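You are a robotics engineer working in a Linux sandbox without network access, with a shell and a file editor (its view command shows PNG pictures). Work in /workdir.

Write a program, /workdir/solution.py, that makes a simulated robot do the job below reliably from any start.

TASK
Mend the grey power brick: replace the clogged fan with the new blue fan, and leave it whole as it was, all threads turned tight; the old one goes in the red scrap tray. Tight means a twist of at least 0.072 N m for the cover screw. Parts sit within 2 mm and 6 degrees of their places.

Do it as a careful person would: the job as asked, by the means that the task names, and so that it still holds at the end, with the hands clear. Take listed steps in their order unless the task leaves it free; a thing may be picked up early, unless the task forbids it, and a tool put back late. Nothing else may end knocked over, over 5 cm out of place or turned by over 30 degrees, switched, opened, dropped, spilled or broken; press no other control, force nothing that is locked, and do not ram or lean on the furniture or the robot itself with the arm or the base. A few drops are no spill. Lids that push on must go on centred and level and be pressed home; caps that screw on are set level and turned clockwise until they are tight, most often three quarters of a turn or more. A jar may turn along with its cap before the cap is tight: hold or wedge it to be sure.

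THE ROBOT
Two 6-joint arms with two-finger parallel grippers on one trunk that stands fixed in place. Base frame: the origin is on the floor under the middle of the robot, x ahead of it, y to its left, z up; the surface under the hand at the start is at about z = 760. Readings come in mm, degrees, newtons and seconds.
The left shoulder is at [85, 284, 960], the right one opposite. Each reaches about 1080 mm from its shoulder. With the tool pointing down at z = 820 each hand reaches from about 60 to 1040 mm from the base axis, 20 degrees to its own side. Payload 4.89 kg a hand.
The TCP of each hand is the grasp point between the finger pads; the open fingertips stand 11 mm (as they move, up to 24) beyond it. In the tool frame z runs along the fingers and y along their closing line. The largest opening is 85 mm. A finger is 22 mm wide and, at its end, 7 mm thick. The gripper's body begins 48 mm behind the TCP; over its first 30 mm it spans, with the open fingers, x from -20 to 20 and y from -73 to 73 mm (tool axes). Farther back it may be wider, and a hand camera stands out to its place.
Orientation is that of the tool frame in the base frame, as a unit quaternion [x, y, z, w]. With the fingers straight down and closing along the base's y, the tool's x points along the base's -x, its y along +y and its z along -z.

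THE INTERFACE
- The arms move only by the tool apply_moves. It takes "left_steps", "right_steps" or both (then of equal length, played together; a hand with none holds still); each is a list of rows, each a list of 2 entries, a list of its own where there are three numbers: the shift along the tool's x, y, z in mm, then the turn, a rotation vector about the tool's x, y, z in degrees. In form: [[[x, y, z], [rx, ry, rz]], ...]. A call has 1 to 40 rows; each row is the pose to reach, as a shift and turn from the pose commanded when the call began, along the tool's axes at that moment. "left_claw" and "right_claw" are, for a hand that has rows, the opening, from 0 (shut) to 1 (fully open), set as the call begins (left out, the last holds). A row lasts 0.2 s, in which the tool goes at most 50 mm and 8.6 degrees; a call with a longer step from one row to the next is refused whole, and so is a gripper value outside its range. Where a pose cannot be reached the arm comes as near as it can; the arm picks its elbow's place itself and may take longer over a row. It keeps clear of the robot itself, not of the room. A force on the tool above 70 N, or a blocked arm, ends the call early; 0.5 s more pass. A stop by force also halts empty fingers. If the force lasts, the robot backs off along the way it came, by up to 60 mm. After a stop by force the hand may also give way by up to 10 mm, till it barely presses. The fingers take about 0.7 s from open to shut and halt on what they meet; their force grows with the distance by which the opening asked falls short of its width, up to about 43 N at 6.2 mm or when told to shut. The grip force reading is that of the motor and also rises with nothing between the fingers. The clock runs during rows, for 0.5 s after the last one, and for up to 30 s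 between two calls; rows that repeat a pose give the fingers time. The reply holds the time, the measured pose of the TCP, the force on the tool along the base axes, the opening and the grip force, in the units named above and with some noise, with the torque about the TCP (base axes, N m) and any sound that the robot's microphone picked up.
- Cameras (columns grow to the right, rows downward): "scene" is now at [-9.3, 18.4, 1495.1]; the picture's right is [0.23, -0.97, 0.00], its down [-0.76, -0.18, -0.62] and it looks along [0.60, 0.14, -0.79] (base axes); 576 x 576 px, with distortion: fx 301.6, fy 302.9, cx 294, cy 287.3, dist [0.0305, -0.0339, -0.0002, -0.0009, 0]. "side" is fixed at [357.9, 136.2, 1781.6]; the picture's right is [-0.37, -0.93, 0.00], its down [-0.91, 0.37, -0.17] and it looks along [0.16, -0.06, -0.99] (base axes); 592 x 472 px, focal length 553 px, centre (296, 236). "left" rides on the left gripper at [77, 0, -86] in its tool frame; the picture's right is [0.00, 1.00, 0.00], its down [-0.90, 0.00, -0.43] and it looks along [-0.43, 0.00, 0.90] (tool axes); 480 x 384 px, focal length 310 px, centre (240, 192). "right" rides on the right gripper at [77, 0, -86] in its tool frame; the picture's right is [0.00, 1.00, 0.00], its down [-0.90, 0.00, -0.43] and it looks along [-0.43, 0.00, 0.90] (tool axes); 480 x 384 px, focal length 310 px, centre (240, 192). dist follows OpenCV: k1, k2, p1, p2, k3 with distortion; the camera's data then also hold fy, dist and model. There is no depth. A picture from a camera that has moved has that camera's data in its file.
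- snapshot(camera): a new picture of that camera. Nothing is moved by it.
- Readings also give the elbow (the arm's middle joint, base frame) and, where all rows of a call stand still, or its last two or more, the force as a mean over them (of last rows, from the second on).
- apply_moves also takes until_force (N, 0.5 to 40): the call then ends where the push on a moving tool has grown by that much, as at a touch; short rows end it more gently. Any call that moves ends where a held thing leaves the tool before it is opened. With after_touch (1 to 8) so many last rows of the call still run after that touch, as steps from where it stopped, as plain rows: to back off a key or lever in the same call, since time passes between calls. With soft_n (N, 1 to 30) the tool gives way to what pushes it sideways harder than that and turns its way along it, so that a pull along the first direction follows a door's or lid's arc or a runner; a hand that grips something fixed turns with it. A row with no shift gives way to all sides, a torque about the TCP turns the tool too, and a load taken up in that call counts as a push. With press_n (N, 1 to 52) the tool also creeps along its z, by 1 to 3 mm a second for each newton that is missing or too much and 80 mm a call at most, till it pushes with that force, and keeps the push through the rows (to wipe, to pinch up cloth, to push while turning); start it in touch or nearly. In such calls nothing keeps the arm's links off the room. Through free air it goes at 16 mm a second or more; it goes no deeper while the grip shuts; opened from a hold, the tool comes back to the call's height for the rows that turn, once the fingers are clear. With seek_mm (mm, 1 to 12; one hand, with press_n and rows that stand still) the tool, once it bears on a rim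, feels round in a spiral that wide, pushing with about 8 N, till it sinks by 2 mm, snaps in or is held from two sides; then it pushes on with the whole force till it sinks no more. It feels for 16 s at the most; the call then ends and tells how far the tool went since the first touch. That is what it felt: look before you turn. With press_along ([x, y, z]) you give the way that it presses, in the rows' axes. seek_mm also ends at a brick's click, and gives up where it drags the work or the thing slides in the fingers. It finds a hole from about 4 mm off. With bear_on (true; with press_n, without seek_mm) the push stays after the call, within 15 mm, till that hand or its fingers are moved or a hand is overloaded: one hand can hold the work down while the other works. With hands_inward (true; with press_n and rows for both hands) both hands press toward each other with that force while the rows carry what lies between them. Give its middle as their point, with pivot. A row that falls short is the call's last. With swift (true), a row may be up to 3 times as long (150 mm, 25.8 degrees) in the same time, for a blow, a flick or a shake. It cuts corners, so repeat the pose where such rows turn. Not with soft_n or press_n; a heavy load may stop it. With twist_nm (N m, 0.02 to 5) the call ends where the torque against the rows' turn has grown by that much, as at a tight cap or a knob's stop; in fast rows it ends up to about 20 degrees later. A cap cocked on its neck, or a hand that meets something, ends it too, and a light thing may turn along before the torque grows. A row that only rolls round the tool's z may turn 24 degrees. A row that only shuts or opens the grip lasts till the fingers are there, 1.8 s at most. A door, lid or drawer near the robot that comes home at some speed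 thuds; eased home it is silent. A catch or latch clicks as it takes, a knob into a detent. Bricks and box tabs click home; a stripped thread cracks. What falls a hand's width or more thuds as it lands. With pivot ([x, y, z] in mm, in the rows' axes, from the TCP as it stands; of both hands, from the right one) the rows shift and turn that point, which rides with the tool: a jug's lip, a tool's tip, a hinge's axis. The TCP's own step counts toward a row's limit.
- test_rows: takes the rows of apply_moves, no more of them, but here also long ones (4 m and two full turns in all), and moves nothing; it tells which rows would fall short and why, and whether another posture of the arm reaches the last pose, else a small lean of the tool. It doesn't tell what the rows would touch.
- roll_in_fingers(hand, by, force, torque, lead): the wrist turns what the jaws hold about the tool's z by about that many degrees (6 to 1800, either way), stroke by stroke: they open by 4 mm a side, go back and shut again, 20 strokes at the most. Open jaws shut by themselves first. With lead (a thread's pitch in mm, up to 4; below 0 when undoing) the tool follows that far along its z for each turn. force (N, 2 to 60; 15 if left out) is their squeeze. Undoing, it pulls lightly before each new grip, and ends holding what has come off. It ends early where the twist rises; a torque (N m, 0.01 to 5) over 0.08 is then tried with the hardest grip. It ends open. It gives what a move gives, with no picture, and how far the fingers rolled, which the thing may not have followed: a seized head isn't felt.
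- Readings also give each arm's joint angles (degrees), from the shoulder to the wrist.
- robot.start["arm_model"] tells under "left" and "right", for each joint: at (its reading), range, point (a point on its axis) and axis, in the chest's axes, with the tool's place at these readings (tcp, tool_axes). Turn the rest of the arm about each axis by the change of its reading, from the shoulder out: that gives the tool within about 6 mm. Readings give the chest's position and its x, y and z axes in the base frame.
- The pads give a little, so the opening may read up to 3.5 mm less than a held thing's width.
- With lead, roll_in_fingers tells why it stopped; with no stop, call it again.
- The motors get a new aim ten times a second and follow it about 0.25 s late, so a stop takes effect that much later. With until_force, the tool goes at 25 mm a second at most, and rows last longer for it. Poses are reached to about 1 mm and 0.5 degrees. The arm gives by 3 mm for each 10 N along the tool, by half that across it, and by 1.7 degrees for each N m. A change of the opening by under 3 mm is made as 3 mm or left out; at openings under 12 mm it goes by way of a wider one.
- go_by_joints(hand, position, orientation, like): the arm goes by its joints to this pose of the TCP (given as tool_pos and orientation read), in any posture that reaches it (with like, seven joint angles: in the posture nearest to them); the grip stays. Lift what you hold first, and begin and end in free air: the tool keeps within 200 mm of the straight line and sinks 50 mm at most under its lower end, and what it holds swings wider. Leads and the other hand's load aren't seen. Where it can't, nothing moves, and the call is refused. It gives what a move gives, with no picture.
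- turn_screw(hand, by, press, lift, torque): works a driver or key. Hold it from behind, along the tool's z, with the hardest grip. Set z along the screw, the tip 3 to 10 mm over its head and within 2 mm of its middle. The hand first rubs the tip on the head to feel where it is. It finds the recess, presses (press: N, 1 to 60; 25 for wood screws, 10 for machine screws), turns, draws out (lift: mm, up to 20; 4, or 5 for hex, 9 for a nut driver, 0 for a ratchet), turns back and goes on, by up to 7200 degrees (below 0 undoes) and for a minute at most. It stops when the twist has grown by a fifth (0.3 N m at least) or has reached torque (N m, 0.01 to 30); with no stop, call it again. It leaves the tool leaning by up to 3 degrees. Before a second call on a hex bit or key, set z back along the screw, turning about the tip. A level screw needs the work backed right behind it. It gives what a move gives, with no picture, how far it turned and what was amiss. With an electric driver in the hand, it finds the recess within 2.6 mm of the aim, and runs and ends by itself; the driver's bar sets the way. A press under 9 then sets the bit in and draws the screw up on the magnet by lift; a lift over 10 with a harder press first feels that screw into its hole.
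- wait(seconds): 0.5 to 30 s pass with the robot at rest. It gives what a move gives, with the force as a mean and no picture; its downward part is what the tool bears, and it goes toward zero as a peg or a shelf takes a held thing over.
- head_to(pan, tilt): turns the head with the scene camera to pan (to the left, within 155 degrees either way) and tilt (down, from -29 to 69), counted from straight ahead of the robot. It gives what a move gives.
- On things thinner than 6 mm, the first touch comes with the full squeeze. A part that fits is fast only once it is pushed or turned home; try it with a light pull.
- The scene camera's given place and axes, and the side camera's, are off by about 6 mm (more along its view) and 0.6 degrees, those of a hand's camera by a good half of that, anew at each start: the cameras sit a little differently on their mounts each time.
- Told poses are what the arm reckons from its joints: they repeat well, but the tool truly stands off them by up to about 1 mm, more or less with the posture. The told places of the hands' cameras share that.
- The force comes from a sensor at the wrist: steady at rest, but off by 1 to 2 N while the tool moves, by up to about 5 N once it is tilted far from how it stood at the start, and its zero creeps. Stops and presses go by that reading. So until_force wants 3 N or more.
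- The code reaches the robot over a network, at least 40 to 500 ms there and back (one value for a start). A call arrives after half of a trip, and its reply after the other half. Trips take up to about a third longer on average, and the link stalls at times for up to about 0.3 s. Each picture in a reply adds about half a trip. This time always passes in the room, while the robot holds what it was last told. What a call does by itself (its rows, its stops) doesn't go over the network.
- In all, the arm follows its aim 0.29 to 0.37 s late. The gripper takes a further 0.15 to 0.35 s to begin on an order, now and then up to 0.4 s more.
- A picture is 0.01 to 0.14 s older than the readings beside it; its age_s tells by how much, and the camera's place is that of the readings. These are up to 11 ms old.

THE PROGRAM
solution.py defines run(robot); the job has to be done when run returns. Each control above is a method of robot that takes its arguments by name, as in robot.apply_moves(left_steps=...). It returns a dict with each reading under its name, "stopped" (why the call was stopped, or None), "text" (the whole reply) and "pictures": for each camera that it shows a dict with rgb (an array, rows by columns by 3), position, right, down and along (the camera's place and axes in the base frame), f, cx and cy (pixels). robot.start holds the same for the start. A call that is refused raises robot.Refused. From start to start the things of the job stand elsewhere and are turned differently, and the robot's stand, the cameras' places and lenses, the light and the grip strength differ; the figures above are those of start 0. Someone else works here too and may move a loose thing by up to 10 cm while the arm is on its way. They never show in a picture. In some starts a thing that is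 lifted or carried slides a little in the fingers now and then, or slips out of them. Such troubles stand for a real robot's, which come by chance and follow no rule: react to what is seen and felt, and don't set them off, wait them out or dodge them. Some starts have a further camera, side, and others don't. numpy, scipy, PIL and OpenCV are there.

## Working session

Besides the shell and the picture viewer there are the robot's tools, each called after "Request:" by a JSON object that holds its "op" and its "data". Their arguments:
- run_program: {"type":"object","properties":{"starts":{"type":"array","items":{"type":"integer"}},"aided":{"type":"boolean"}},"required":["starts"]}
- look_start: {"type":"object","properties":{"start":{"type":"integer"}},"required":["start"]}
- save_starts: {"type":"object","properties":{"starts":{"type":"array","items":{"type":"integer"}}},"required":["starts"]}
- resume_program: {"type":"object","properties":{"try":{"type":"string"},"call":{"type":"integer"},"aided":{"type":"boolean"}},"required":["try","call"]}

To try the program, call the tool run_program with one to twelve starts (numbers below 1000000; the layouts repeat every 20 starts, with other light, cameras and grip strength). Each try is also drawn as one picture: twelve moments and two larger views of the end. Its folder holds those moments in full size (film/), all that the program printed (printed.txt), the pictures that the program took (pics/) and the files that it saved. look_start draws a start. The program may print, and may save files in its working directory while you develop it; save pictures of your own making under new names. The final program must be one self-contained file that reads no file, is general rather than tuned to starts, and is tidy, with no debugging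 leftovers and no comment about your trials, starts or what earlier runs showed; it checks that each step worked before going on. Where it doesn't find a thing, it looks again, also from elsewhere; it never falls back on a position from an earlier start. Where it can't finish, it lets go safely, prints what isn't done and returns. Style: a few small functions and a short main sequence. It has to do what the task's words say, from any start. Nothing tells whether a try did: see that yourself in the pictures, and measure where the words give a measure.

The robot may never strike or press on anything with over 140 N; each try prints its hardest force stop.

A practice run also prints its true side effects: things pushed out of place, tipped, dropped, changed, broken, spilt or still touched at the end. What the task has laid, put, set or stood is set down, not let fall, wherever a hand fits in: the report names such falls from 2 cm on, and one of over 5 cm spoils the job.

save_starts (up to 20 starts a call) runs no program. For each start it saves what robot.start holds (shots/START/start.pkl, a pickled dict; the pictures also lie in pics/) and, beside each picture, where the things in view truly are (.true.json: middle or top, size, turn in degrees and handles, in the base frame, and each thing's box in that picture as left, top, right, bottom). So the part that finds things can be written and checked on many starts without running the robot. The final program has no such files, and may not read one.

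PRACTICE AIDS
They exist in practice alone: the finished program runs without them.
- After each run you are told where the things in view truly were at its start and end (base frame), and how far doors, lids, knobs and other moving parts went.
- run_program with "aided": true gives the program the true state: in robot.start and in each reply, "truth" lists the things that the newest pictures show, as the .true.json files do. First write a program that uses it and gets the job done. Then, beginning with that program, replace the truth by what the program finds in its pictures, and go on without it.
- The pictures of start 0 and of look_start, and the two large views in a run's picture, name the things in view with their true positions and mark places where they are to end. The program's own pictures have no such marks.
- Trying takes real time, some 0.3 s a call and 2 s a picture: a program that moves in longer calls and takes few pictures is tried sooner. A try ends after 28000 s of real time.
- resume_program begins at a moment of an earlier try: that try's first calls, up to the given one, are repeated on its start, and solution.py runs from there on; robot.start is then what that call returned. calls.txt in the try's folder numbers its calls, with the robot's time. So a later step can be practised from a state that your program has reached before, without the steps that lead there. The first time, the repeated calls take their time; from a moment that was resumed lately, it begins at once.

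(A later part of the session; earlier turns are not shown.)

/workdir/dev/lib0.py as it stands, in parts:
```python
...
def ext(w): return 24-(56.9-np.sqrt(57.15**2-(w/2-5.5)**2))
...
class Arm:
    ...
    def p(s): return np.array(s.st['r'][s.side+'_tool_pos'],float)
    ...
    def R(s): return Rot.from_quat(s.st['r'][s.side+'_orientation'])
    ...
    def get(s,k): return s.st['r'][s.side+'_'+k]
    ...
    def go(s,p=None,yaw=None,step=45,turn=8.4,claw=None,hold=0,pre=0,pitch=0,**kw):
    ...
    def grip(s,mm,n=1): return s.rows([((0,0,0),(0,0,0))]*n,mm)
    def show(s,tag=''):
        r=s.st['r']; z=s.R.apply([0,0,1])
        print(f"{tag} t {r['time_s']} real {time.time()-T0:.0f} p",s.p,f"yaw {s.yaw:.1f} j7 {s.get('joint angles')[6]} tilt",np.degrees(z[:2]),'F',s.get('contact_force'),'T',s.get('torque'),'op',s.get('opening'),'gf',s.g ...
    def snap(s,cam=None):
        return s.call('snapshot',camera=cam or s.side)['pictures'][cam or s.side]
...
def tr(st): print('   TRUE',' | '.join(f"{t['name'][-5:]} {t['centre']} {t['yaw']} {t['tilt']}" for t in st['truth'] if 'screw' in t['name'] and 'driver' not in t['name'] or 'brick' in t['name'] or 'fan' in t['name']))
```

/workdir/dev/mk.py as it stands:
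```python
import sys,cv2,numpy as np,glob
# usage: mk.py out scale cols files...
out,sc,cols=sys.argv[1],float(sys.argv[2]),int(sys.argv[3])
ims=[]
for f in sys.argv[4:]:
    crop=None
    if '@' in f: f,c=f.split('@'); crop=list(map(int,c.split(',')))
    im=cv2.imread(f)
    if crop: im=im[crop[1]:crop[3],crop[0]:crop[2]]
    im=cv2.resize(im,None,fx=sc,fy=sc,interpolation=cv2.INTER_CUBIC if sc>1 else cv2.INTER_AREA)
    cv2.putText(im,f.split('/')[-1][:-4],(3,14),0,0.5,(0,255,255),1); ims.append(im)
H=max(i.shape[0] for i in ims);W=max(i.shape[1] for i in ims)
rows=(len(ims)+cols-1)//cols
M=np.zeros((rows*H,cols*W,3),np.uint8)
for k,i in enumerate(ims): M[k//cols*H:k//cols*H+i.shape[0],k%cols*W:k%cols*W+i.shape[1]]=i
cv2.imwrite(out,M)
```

```bash
cd /workdir; cut -c1-900 runs/009*/printed.txt | tail -n +6 | head -14; python3 dev/mk.py dev/a.png 1.3 3 $(ls runs/009*/pics/*_left.png | tail -n 9); tail -3 runs/009*/calls.txt
```

```text
   TRUE brick [761.0, 216.0, 777.0] -136.0 0 | e fan [681.0, 106.0, 765.0] 23.0 0 | cover [761.0, 216.0, 797.0] -136.0 0 | screw [802.0, 283.0, 802.0] 72.0 0 | screw [830.0, 254.0, 802.0] 39.0 0 | screw [692.0, 178.0, 802.0] 68.0 0 | screw [719.0, 149.0, 802.0] 51.0 0
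 t 287.4 real 40 p [760.4 215.7 839.2] yaw 44.2 j7 49.8 tilt [-0.26  0.02] F [-0.2, 0.3, 0.8] T [-0.04, -0.05, 0.01] op 70.1 gf 0.0  
 t 288.7 real 41 p [761.5 216.  817. ] yaw 43.8 j7 49.3 tilt [ 0.09 -0.21] F [0.1, -0.2, 0.4] T [0.05, 0.0, 0.0] op 70.1 gf 0.0  
grip t 290.2 real 46 p [761.1 215.8 817. ] yaw 43.8 j7 49.4 tilt [ 0.09 -0.21] F [-0.1, -0.3, 0.6] T [0.03, -0.01, 0.0] op 58.1 gf 20.7  
lift t 293.5 real 53 p [760.9 215.7 821.7] yaw 44.2 j7 49.9 tilt [-0.04  0.11] F [-0.3, 0.0, -0.5] T [0.0, -0.06, 0.0] op 58.1 gf 20.4  
   TRUE brick [761.0, 216.0, 777.0] -136.0 0 | e fan [681.0, 106.0, 765.0] 23.0 0 | cover [761.0, 216.0, 802.0] -136.0 0 | screw [830.0, 254.0, 804.0] 39.0 0 | screw [692.0, 178.0, 803.0] 69.0 0 | screw [720.0, 149.0, 803.0] 51.0 0 | brick [1143.0, 237.0, 780.0] -138.0 0
lift t 297.2 real 60 p [760.7 215.7 860.2] yaw 44.2 j7 49.9 tilt [-0.04  0.11] F [0.4, -0.2, -0.7] T [0.03, 0.04, -0.01] op 58.1 gf 20.9  
   TRUE brick [761.0, 216.0, 777.0] -136.0 0 | e fan [681.0, 106.0, 765.0] 23.0 0 | cover [761.0, 216.0, 841.0] -136.0 0 | screw [829.0, 254.0, 842.0] 39.0 0 | screw [692.0, 178.0, 842.0] 69.0 0 | screw [719.0, 149.0, 842.0] 51.0 0 | brick [1143.0, 237.0, 780.0] -138.0 0
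Traceback (most recent call last):
  File "solution.py", line 78, in run
140 301.1 s apply_moves
141 302.0 s apply_moves
142 303.0 s apply_moves
```

View /workdir/dev/a.png

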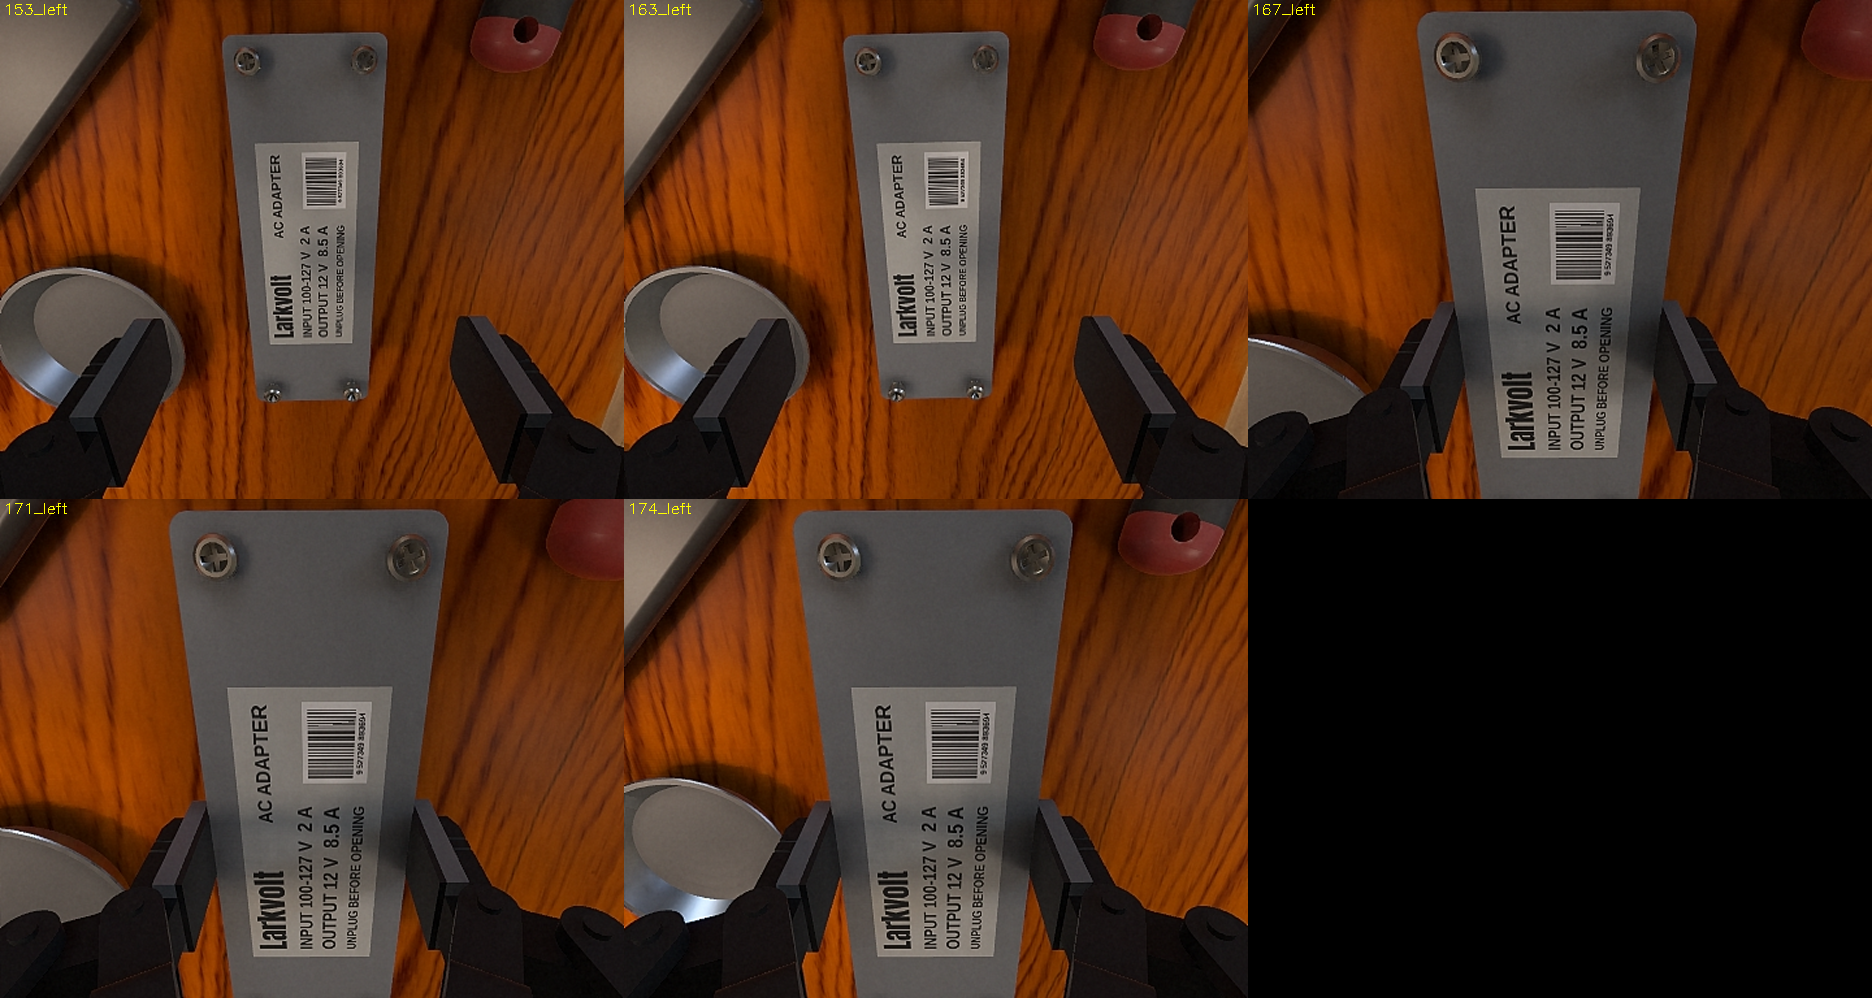

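```bash
cd /workdir; cat > dev/e1.py <<'E'
def run(robot):
    st={'r':robot.start,'truth':robot.start['truth']}
    L=Arm(robot,'left',st); R=Arm(robot,'right',st)
    c=np.array([760.7,215.8]); yaw=44
    R.go([450,-500,1100]); R.show()
    L.go([560,-20,880],yaw,step=20); L.show(); L.go([560,-20,806],yaw,step=20)
    L.go([560,-20,780],yaw,step=1,until_force=4); L.show('set'); L.snap(); tr(st)
    L.grip(70,2); L.go(L.p+[0,0,100]); L.snap(); tr(st)
    L.go([*c,900],-46,claw=85); L.snap(); tr(st)
    L.go([735,191,840],-46); L.snap()
    L.go([735,191,850],44); L.snap()
    L.go([735,191,850],134); L.snap()
    L.go([735,191,850],-136); L.snap()
    print([t for t in st['truth'] if 'fan' in t['name'] or 'brick' in t['name'] or 'top' in t or 'hood' in t['name']])
E
cat dev/lib0.py dev/e1.py > solution.py
```

```text
(no output)
```

Request:
{"op": "resume_program", "data": {"try": "009_start0", "call": 140, "aided": true}}

```text
start 0: the program ran to its end; ended at 333 s after 18 calls; force stops 0; side effects: none; picture: runs/010_start0/film.png
truly, at the start (base frame, mm): grey power brick middle [759.0, 216.0, 777.0], turned -137.0 degrees; new blue fan middle [681.0, 106.0, 765.0], turned 23.0 degrees; brick cover middle [759.0, 216.0, 797.0], turned -137.0 degrees; cover screw middle [801.0, 282.0, 799.0], turned -137.0 degrees; cover screw middle [828.0, 253.0, 799.0], turned -137.0 degrees; cover screw middle [690.0, 178.0, 799.0], turned -137.0 degrees; cover screw middle [718.0, 149.0, 799.0], turned -137.0 degrees; scrap top [387.0, -52.0, 764.0], turned -138.0 degrees; laptop power button middle [726.0, -90.0, 769.0], slid to -0.0 (shut 0.0, open 2.0); red scrap tray middle [387.0, -52.0, 771.0], turned -138.0 degrees; cleaning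 cloth middle [553.0, -272.0, 761.0], its own corners [[540.0, -159.0, 761.0], [442.0, -281.0, 761.0], [563.0, -382.0, 761.0], [661.0, -259.0, 761.0]], 100% lying open; cross screwdriver middle [563.0, 175.0, 775.0], turned -149.0 degrees; laptop lid middle [878.0, -166.0, 881.0], turned to 108.1 degrees (shut 0.0, open 125.0); pen middle [647.0, -364.0, 765.0], turned -127.0 degrees; stapler arm middle [749.0, -383.0, 801.0], turned to -0.0 degrees (shut 0.0, open 9.0); laptop middle [885.0, -21.0, 768.0], turned 177.0 degrees
truly, at the end (base frame, mm): grey power brick middle [761.0, 216.0, 777.0], turned -136.0 degrees; new blue fan middle [681.0, 106.0, 765.0], turned 23.0 degrees; brick cover middle [561.0, -20.0, 770.0], turned -136.0 degrees; air hood middle [741.0, 197.0, 799.0], turned -136.0 degrees; clogged fan middle [736.0, 191.0, 795.0], turned -136.0 degrees; scrap top [387.0, -52.0, 764.0], turned -138.0 degrees; cross screwdriver middle [563.0, 175.0, 775.0], turned -149.0 degrees; parts dish middle [902.0, 173.0, 770.0], turned -135.0 degrees; laptop middle [885.0, -21.0, 768.0], turned 177.0 degrees; laptop lid middle [878.0, -166.0, 881.0], turned to 108.1 degrees (shut 0.0, open 125.0); pen middle [647.0, -364.0, 765.0], turned -127.0 degrees; base cover middle [1147.0, 241.0, 800.0], turned -138.0 degrees; cleaning cloth middle [553.0, -272.0, 761.0], its own corners [[540.0, -159.0, 761.0], [442.0, -281.0, 761.0], [563.0, -382.0, 761.0], [661.0, -259.0, 761.0]], 100% lying open; power brick middle [1143.0, 237.0, 780.0], turned -138.0 degrees; red scrap tray middle [387.0, -52.0, 771.0], turned -138.0 degrees; stapler arm middle [749.0, -383.0, 801.0], turned to -0.0 degrees (shut 0.0, open 9.0)
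truly, parts that move: laptop power button slides from 0 (shut) to 2 (open) mm: -0 at the start, -0 to -0 on the way, -0 at the end; laptop lid turns from 0 (shut) to 125 (open) degrees: 108.1 at the start, 108.1 to 108.1 on the way, 108.1 at the end; stapler arm turns from 0 (shut) to 9 (open) degrees: -0 at the start, -0 to -0 on the way, -0 at the end
 t 303.8 real 77 p [ 450.1 -499.6 1099.8] yaw 0.0 j7 -31.4 tilt [0.11 0.34] F [-0.5, 0.8, -0.2] T [-0.1, -0.07, -0.01] op 85.2 gf 0.1  
 t 305.2 real 79 p [560.3 -20.1 879.4] yaw 43.9 j7 73.6 tilt [ 0.04 -0.11] F [0.1, 0.8, -0.4] T [-0.1, -0.01, -0.01] op 58.1 gf 20.6  
set t 311.3 real 90 p [560.5 -20.2 791.2] yaw 43.9 j7 73.7 tilt [-0.09  0.21] F [0.1, -0.4, 1.0] T [0.04, -0.05, 0.02] op 58.1 gf 20.7 stopped in row 20 (left hand): the force on the tool changed by as much as was asked; the  
   TRUE brick [761.0, 216.0, 777.0] -136.0 0 | e fan [681.0, 106.0, 765.0] 23.0 0 | cover [561.0, -20.0, 771.0] -136.0 0 | screw [629.0, 18.0, 773.0] 40.0 0 | screw [492.0, -58.0, 773.0] 68.0 0 | screw [519.0, -87.0, 773.0] 51.0 0
   TRUE brick [761.0, 216.0, 777.0] -136.0 0 | e fan [681.0, 106.0, 765.0] 23.0 0 | cover [561.0, -20.0, 770.0] -136.0 0 | screw [602.0, 47.0, 773.0] 72.0 0 | screw [629.0, 18.0, 773.0] 40.0 0 | screw [492.0, -58.0, 773.0] 68.0 0 | screw [519.0, -87.0, 773.0] 51.0 0
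   TRUE brick [761.0, 216.0, 777.0] -136.0 0 | e fan [681.0, 106.0, 765.0] 23.0 0 | cover [561.0, -20.0, 770.0] -136.0 0 | screw [629.0, 18.0, 773.0] 40.0 0 | screw [492.0, -58.0, 773.0] 68.0 0 | screw [519.0, -87.0, 773.0] 51.0 0 | d fan [736.0, 191.0, 795.0] -136.0 0 | brick [1143.0, 237.0, 780.0] -138.0 0
[{'name': 'grey power brick', 'centre': [761.0, 216.0, 777.0], 'size': [170.0, 58.0, 35.0], 'yaw': -136.0, 'tilt': 0, 'foot_top_z': [760.0, 795.0]}, {'name': 'new blue fan', 'centre': [681.0, 106.0, 765.0], 'size': [40.0, 40.0, 10.0], 'yaw': 23.0, 'tilt': 0, 'foot_top_z': [760.0, 770.0]}, {'name': 'brick cover', 'centre': [561.0, -20.0, 770.0], 'size': [170.0, 58.0, 21.0], 'yaw': -136.0, 'tilt': 0, 'foot_top_z': [760.0, 781.0]}, {'name': 'air hood', 'centre': [741.0, 197.0, 799.0], 'size': [61.0, 45.0, 9.0], 'yaw': -136.0, 'tilt': 0, 'foot_top_z': [794.0, 804.0]}, {'name': 'clogged fan', 'centre': [736.0, 191.0, 795.0], 'size': [40.0, 40.0, 10.0], 'yaw': -136.0, 'tilt': 0, 'foot_top_z': [790.0, 800.0]}, {'name': 'scrap', 'top': [387.0, -52.0, 764.0], 'size': [104.0, 79.0], 'yaw': -138.0}]
```

```bash
cd /workdir; head -4 runs/010*/printed.txt; python3 dev/mk.py dev/a.png 1.4 3 $(ls runs/010*/pics/*_left.png | tail -n 6); tail -1 runs/010*/calls.txt
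```

```text
 t 303.8 real 77 p [ 450.1 -499.6 1099.8] yaw 0.0 j7 -31.4 tilt [0.11 0.34] F [-0.5, 0.8, -0.2] T [-0.1, -0.07, -0.01] op 85.2 gf 0.1  
 t 305.2 real 79 p [560.3 -20.1 879.4] yaw 43.9 j7 73.6 tilt [ 0.04 -0.11] F [0.1, 0.8, -0.4] T [-0.1, -0.01, -0.01] op 58.1 gf 20.6  
set t 311.3 real 90 p [560.5 -20.2 791.2] yaw 43.9 j7 73.7 tilt [-0.09  0.21] F [0.1, -0.4, 1.0] T [0.04, -0.05, 0.02] op 58.1 gf 20.7 stopped in row 20 (left hand): the force on the tool changed by as much as was asked; the  
   TRUE brick [761.0, 216.0, 777.0] -136.0 0 | e fan [681.0, 106.0, 765.0] 23.0 0 | cover [561.0, -20.0, 771.0] -136.0 0 | screw [629.0, 18.0, 773.0] 40.0 0 | screw [492.0, -58.0, 773.0] 68.0 0 | screw [519.0, -87.0, 773.0] 51.0 0
158 332.5 s snapshot
```

View /workdir/dev/a.png

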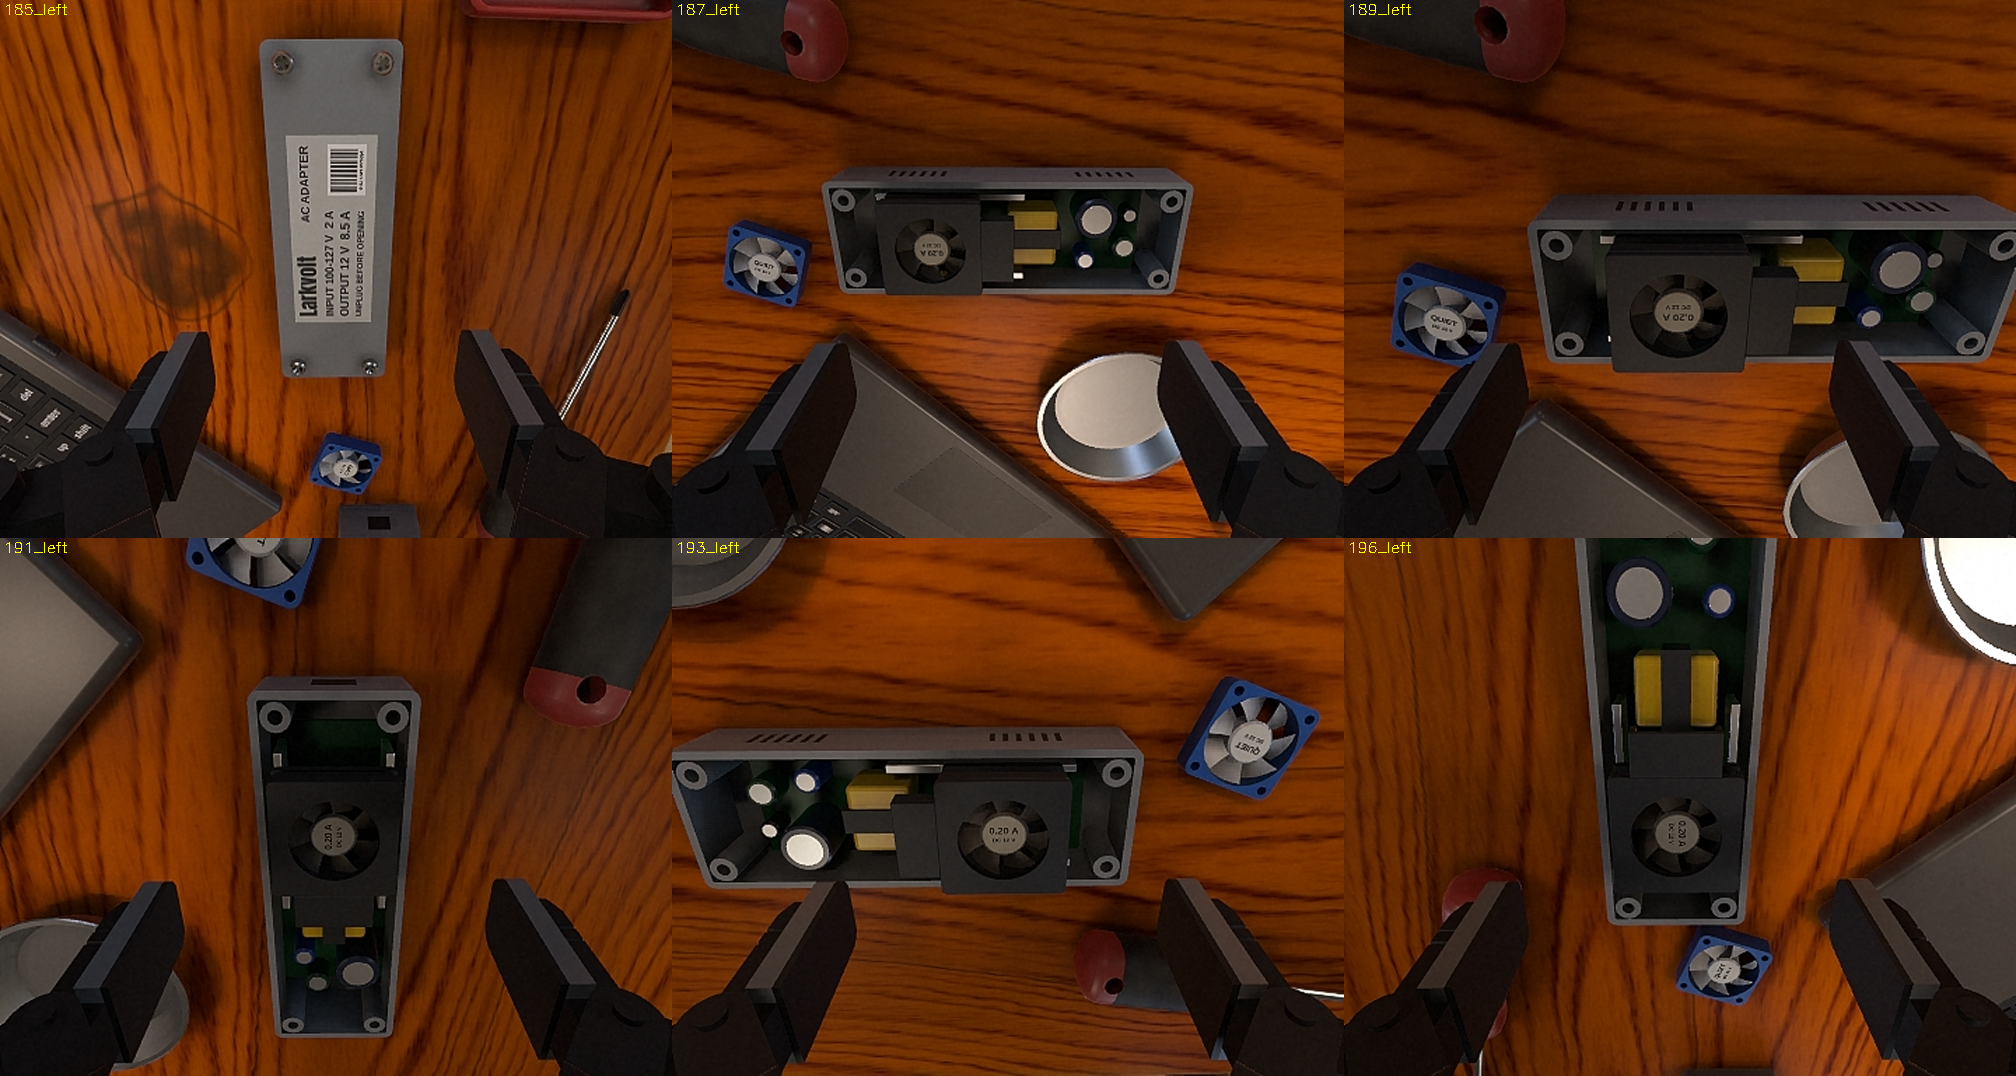

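```bash
cd /workdir; cat > dev/e1.py <<'E'
def views(L,c,z):
    for y in (-46,44,134,-136):
        L.go([*c,z],y,claw=85,turn=24,swift=True,hold=1); L.snap()
def run(robot):
    st={'r':robot.start,'truth':robot.start['truth']}
    L=Arm(robot,'left',st); R=Arm(robot,'right',st)
    c=np.array([735.6,191]); yaw=44
    L.go([*c,850],-46,turn=24,swift=True,hold=1); L.go([*c,835],-46,pitch=40); L.snap()
    L.go([*c,850],yaw,claw=56); L.go([*c,796+ext(45)],yaw,step=10); L.show(); L.snap()
    L.grip(41,2); L.show('grip'); L.snap()
    L.go([*c,L.p[2]+12],yaw,step=1); L.show('lift'); L.snap(); tr(st)
    L.go([*c,860],yaw); L.go([620,-100,860],yaw);  L.go([620,-100,792],yaw,step=20)
    L.go([620,-100,770],yaw,step=1,until_force=4); L.show('set'); L.snap()
    L.grip(56,2); L.go(L.p+[0,0,50]); L.snap(); L.go(L.p+[0,0,20],-46,pitch=40); L.snap()
    L.go([620,-100,870],0);L.go([*c,870],0)
    views(L,c,835)
    L.go([*c,850],-46,turn=24,swift=True,hold=1); L.go([*c,835],-46,pitch=40); L.snap()
    L.go([*c,850],yaw,claw=52); L.go([*c,795.5+ext(40)],yaw,step=10); L.show()
    L.grip(36,2); L.show('grip'); L.snap()
    L.go([*c,L.p[2]+12],yaw,step=1); L.show('lift'); L.snap(); tr(st)
    L.go([*c,860],yaw); L.go([387,-52,860],yaw);  L.go([387,-52,802],yaw,step=20)
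    L.go([387,-52,780],yaw,step=1,until_force=4); L.show('set'); L.snap()
    L.grip(50,2); L.go(L.p+[0,0,60]); L.snap(); L.go([*c,870],0)
    views(L,c,835)
    L.go([*c,850],-46,turn=24,swift=True,hold=1); L.go([*c,835],-46,pitch=40); L.snap()
    L.go([*c,870],0)
    print([t for t in st['truth'] if 'fan' in t['name'] or 'brick' in t['name'] or 'top' in t or 'hood' in t['name']])
E
cat dev/lib0.py dev/e1.py > solution.py
```

```text
(no output)
```

Request:
{"op": "resume_program", "data": {"try": "010_start0", "call": 158, "aided": true}}

```text
start 0: the program crashed; ended at 353 s after 14 calls; force stops 0; side effects: gb case is still touched; gb duct is still touched; picture: runs/011_start0/film.png
truly, at the start (base frame, mm): grey power brick middle [759.0, 216.0, 777.0], turned -137.0 degrees; new blue fan middle [681.0, 106.0, 765.0], turned 23.0 degrees; brick cover middle [759.0, 216.0, 797.0], turned -137.0 degrees; cover screw middle [801.0, 282.0, 799.0], turned -137.0 degrees; cover screw middle [828.0, 253.0, 799.0], turned -137.0 degrees; cover screw middle [690.0, 178.0, 799.0], turned -137.0 degrees; cover screw middle [718.0, 149.0, 799.0], turned -137.0 degrees; scrap top [387.0, -52.0, 764.0], turned -138.0 degrees; laptop power button middle [726.0, -90.0, 769.0], slid to -0.0 (shut 0.0, open 2.0); red scrap tray middle [387.0, -52.0, 771.0], turned -138.0 degrees; cleaning cloth middle [553.0, -272.0, 761.0], its own corners [[540.0, -159.0, 761.0], [442.0, -281.0, 761.0], [563.0, -382.0, 761.0], [661.0, -259.0, 761.0]], 100% lying open; cross screwdriver middle [563.0, 175.0, 775.0], turned -149.0 degrees; laptop lid middle [878.0, -166.0, 881.0], turned to 108.1 degrees (shut 0.0, open 125.0); pen middle [647.0, -364.0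, 765.0], turned -127.0 degrees; stapler arm middle [749.0, -383.0, 801.0], turned to -0.0 degrees (shut 0.0, open 9.0); laptop middle [885.0, -21.0, 768.0], turned 177.0 degrees
truly, at the end (base frame, mm): grey power brick middle [647.0, -76.0, 777.0], turned -135.0 degrees; new blue fan middle [681.0, 106.0, 765.0], turned 23.0 degrees; brick cover middle [561.0, -20.0, 770.0], turned -136.0 degrees; air hood middle [628.0, -95.0, 799.0], turned -135.0 degrees; clogged fan middle [622.0, -101.0, 795.0], turned -135.0 degrees; scrap top [387.0, -52.0, 764.0], turned -138.0 degrees; cleaning cloth middle [553.0, -272.0, 761.0], its own corners [[540.0, -159.0, 761.0], [442.0, -281.0, 761.0], [563.0, -382.0, 761.0], [661.0, -259.0, 761.0]], 100% lying open; red scrap tray middle [387.0, -52.0, 771.0], turned -138.0 degrees; pen middle [647.0, -364.0, 765.0], turned -127.0 degrees; laptop lid middle [878.0, -166.0, 881.0], turned to 108.1 degrees (shut 0.0, open 125.0); laptop middle [885.0, -21.0, 768.0], turned 177.0 degrees; cross screwdriver middle [563.0, 175.0, 775.0], turned -149.0 degrees; stapler arm middle [749.0, -383.0, 801.0], turned to -0.0 degrees (shut 0.0, open 9.0); stapler middle [750.0, -382.0, 776.0], turned -123.0 degrees; parts dish middle [902.0, 173.0, 770.0], turned -135.0 degrees
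truly, parts that move: laptop power button slides from 0 (shut) to 2 (open) mm: -0 at the start, -0 to -0 on the way, -0 at the end; laptop lid turns from 0 (shut) to 125 (open) degrees: 108.1 at the start, 108.1 to 108.1 on the way, 108.1 at the end; stapler arm turns from 0 (shut) to 9 (open) degrees: -0 at the start, -0 to -0 on the way, -0 at the end
 t 341.7 real 50 p [735.2 191.3 818.4] yaw 43.9 j7 51.8 tilt [-0.26  0.02] F [0.1, -0.4, 1.0] T [0.06, -0.01, 0.0] op 56.4 gf 0.0  
grip t 343.4 real 53 p [735.3 191.3 818.6] yaw 43.9 j7 51.8 tilt [-0.19  0.17] F [0.2, -0.4, 2.9] T [0.09, 0.03, 0.0] op 45.1 gf 24.0  
lift t 347.0 real 59 p [735.9 191.4 829.3] yaw 43.9 j7 51.7 tilt [-0.13 -0.3 ] F [-0.5, 0.1, -5.6] T [-0.13, 0.02, 0.0] op 45.1 gf 23.9  
   TRUE brick [761.0, 216.0, 788.0] -136.0 0 | e fan [681.0, 106.0, 765.0] 23.0 0 | cover [561.0, -20.0, 770.0] -136.0 0 | screw [492.0, -58.0, 773.0] 68.0 0 | screw [519.0, -87.0, 773.0] 51.0 0 | d fan [736.0, 191.0, 806.0] -136.0 0 | brick [1143.0, 237.0, 780.0] -138.0 0
Traceback (most recent call last):
  File "solution.py", line 70, in run
    L.go([620,-100,770],yaw,step=1,until_force=4); L.show('set'); L.snap()
    ~~~~^^^^^^^^^^^^^^^^^^^^^^^^^^^^^^^^^^^^^^^^^
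  File "solution.py", line 44, in go
    return s.rows(rows+rows[-1:]*hold,claw,**kw)
           ~~~~~~^^^^^^^^^^^^^^^^^^^^^^^^^^^^^^^
  File "solution.py", line 33, in rows
    return s.call('apply_moves',**kw)
           ~~~~~~^^^^^^^^^^^^^^^^^^^^
  File "solution.py", line 26, in call
    r=getattr(s.robot,name)(**kw)
Refused: the rows must be a list of 1 to 40 entries
```

```bash
cd /workdir; ls runs/011*/pics/*.png | xargs -n1 basename | xargs; tail -1 runs/011*/calls.txt
```

```text
198_left.png 201_left.png 204_left.png 206_left.png 208_left.png
171 352.6 s apply_moves
```

```bash
cd /workdir; python3 dev/mk.py dev/a.png 2 2 runs/011*/pics/{198,201,204,208}_left.png
```

```text
(no output)
```

View /workdir/dev/a.png

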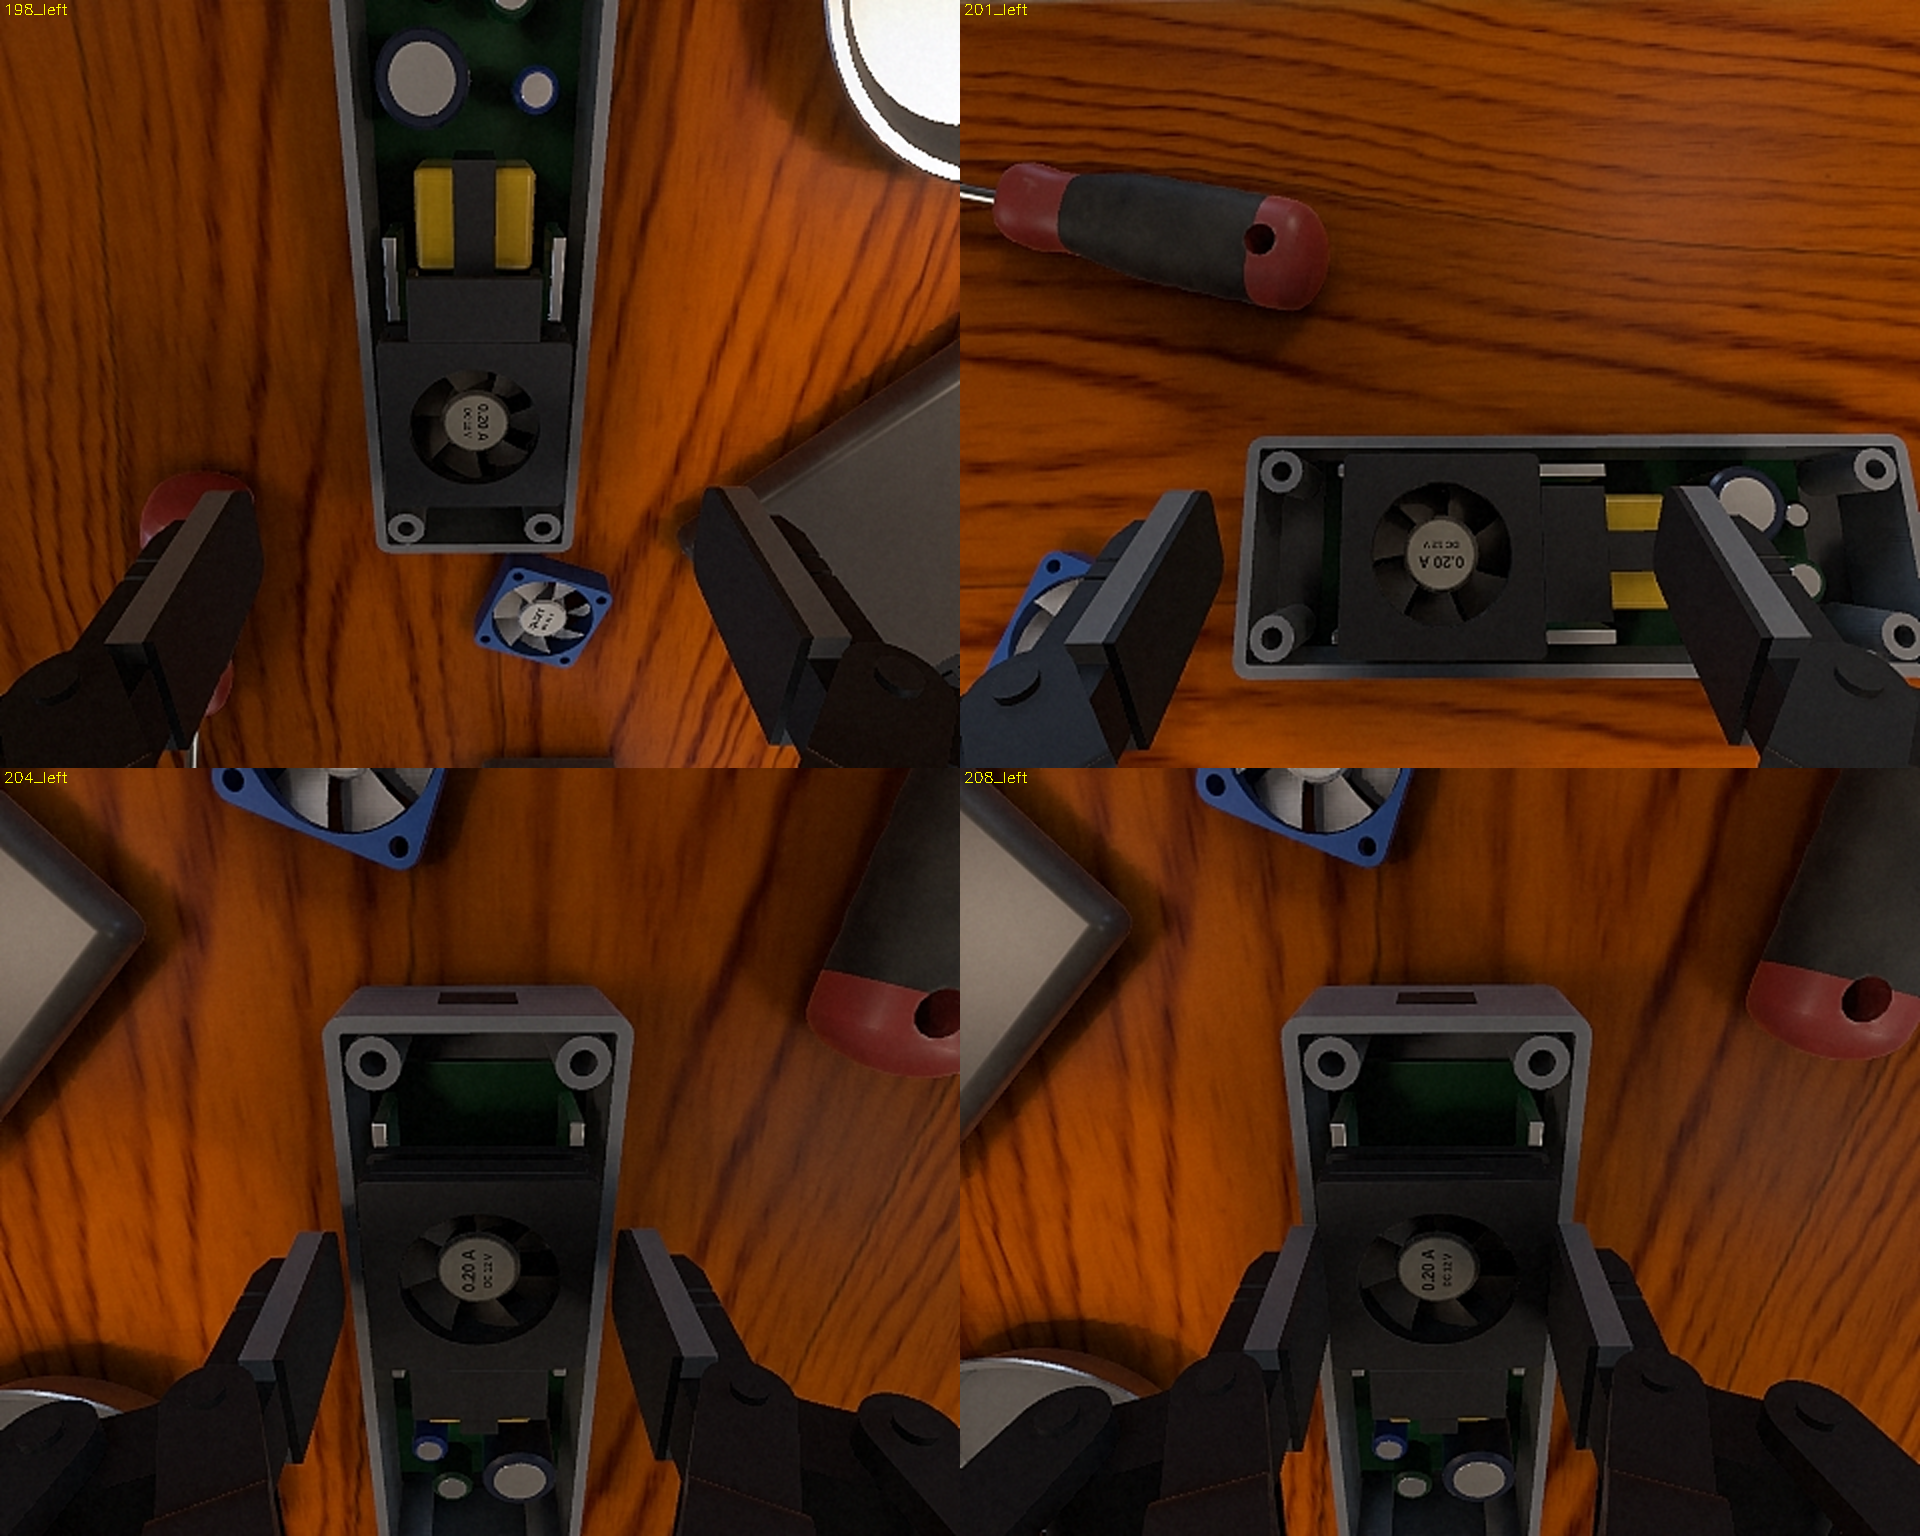

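```bash
cd /workdir; python3 - <<'E'
s=open('dev/e1.py').read()
s=s.replace("L.go([*c,835],-46,pitch=40)","L.go([*c,845],-46,pitch=-42)").replace("796+ext(45)","799+ext(45)").replace("-46,pitch=40","-46,pitch=-40")
s=s.replace("""L.show('lift'); L.snap(); tr(st)
    L.go([*c,860],yaw); L.go([620""","""L.show('lift'); L.snap(); tr(st)
    if L.get('contact_force')[2]<-3: return
    L.go([*c,860],yaw); L.go([620""").replace("[620,-100,792]","[620,-100,800]").replace("[620,-100,770]","[620,-100,775]")
s=s.replace("795.5+ext(40)","796+ext(40)").replace("""L.show('lift'); L.snap(); tr(st)
    L.go([*c,860],yaw); L.go([387""","""L.show('lift'); L.snap(); tr(st)
    if L.get('contact_force')[2]<-3: return
    L.go([*c,860],yaw); L.go([387""")
s=s.replace("L.go([*c,850],-46,turn=24,swift=True,hold=1); L.go([*c,845],-46,pitch=-42); L.snap()","L.go([*c,860],-46,turn=24,swift=True,hold=1); L.go([*(c+[-14,14]),825],-46,pitch=-42); L.snap()")
open('dev/e1.py','w').write(s)
E
cat dev/lib0.py dev/e1.py > solution.py
```

```text
(no output)
```

Request:
{"op": "resume_program", "data": {"try": "010_start0", "call": 158, "aided": true}}

```text
start 0: the program ran to its end; ended at 347 s after 10 calls; force stops 0; side effects: gb duct is still touched; picture: runs/012_start0/film.png
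truly, at the start (base frame, mm): grey power brick middle [759.0, 216.0, 777.0], turned -137.0 degrees; new blue fan middle [681.0, 106.0, 765.0], turned 23.0 degrees; brick cover middle [759.0, 216.0, 797.0], turned -137.0 degrees; cover screw middle [801.0, 282.0, 799.0], turned -137.0 degrees; cover screw middle [828.0, 253.0, 799.0], turned -137.0 degrees; cover screw middle [690.0, 178.0, 799.0], turned -137.0 degrees; cover screw middle [718.0, 149.0, 799.0], turned -137.0 degrees; scrap top [387.0, -52.0, 764.0], turned -138.0 degrees; laptop power button middle [726.0, -90.0, 769.0], slid to -0.0 (shut 0.0, open 2.0); red scrap tray middle [387.0, -52.0, 771.0], turned -138.0 degrees; cleaning cloth middle [553.0, -272.0, 761.0], its own corners [[540.0, -159.0, 761.0], [442.0, -281.0, 761.0], [563.0, -382.0, 761.0], [661.0, -259.0, 761.0]], 100% lying open; cross screwdriver middle [563.0, 175.0, 775.0], turned -149.0 degrees; laptop lid middle [878.0, -166.0, 881.0], turned to 108.1 degrees (shut 0.0, open 125.0); pen middle [647.0, -364.0, 765.0], turned -127.0 degrees; stapler arm middle [749.0, -383.0, 801.0], turned to -0.0 degrees (shut 0.0, open 9.0); laptop middle [885.0, -21.0, 768.0], turned 177.0 degrees
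truly, at the end (base frame, mm): grey power brick middle [761.0, 216.0, 789.0], turned -136.0 degrees; new blue fan middle [681.0, 106.0, 765.0], turned 23.0 degrees; brick cover middle [561.0, -20.0, 770.0], turned -136.0 degrees; air hood middle [742.0, 197.0, 810.0], turned -136.0 degrees; clogged fan middle [736.0, 191.0, 806.0], turned -136.0 degrees; scrap top [387.0, -52.0, 764.0], turned -138.0 degrees; cross screwdriver middle [563.0, 175.0, 775.0], turned -149.0 degrees; parts dish middle [902.0, 173.0, 770.0], turned -135.0 degrees; laptop middle [885.0, -21.0, 768.0], turned 177.0 degrees; laptop lid middle [878.0, -166.0, 881.0], turned to 108.1 degrees (shut 0.0, open 125.0); pen middle [647.0, -364.0, 765.0], turned -127.0 degrees; base cover middle [1147.0, 241.0, 800.0], turned -138.0 degrees; power brick middle [1143.0, 237.0, 780.0], turned -138.0 degrees; cleaning cloth middle [553.0, -272.0, 761.0], its own corners [[540.0, -159.0, 761.0], [442.0, -281.0, 761.0], [563.0, -382.0, 761.0], [661.0, -259.0, 761.0]], 100% lying open; red scrap tray middle [387.0, -52.0, 771.0], turned -138.0 degrees; yellow cloth middle [1014.0, 523.0, 774.0], its own corners [[1071.0, 565.0, 761.0], [989.0, 553.0, 761.0], [920.0, 435.0, 761.0], [1122.0, 513.0, 761.0]], 26% lying open
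truly, parts that move: laptop power button slides from 0 (shut) to 2 (open) mm: -0 at the start, -0 to -0 on the way, -0 at the end; laptop lid turns from 0 (shut) to 125 (open) degrees: 108.1 at the start, 108.1 to 108.1 on the way, 108.1 at the end; stapler arm turns from 0 (shut) to 9 (open) degrees: -0 at the start, -0 to -0 on the way, -0 at the end
 t 341.5 real 9 p [735.5 190.7 820.7] yaw 43.8 j7 51.6 tilt [-0.13 -0.3 ] F [-0.1, 0.0, 0.8] T [0.01, -0.04, 0.0] op 56.4 gf 0.1  
grip t 343.2 real 12 p [735.4 190.7 820.7] yaw 43.8 j7 51.6 tilt [-0.13 -0.3 ] F [0.2, -0.3, 1.1] T [0.03, -0.05, 0.0] op 45.1 gf 23.4  
lift t 346.8 real 21 p [735.8 190.9 832.2] yaw 44.3 j7 52.2 tilt [-0.21 -0.09] F [-0.1, 0.1, -5.2] T [-0.13, 0.09, -0.01] op 45.1 gf 23.2  
   TRUE brick [761.0, 216.0, 789.0] -136.0 0 | e fan [681.0, 106.0, 765.0] 23.0 0 | cover [561.0, -20.0, 770.0] -136.0 0 | d fan [736.0, 191.0, 806.0] -136.0 0 | brick [1143.0, 237.0, 780.0] -138.0 0
```

```bash
cd /workdir; ls runs/012*/pics/*.png | xargs -n1 basename | xargs; tail -1 runs/012*/calls.txt
```

```text
199_left.png 202_left.png 205_left.png 207_left.png 209_left.png
168 346.9 s snapshot
```

```bash
cd /workdir; python3 -c "
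import cv2,numpy as np
im=cv2.imread('runs/012_start0/pics/202_left.png')
im=(255*(im/255.)**0.55).astype(np.uint8)
cv2.imwrite('dev/a.png',cv2.resize(im[80:384],None,fx=3.4,fy=3.4,interpolation=cv2.INTER_CUBIC))"; cat runs/012_start0/pics/202_left.json
```

```text
{"position": [641.9, 287.3, 837.3], "right": [0.7171, 0.697, -0.0045], "down": [0.2703, -0.2721, 0.9235], "along": [0.6425, -0.6634, -0.3836], "f": 310.0, "cx": 240.0, "cy": 192.0, "age_s": 0.051}
```

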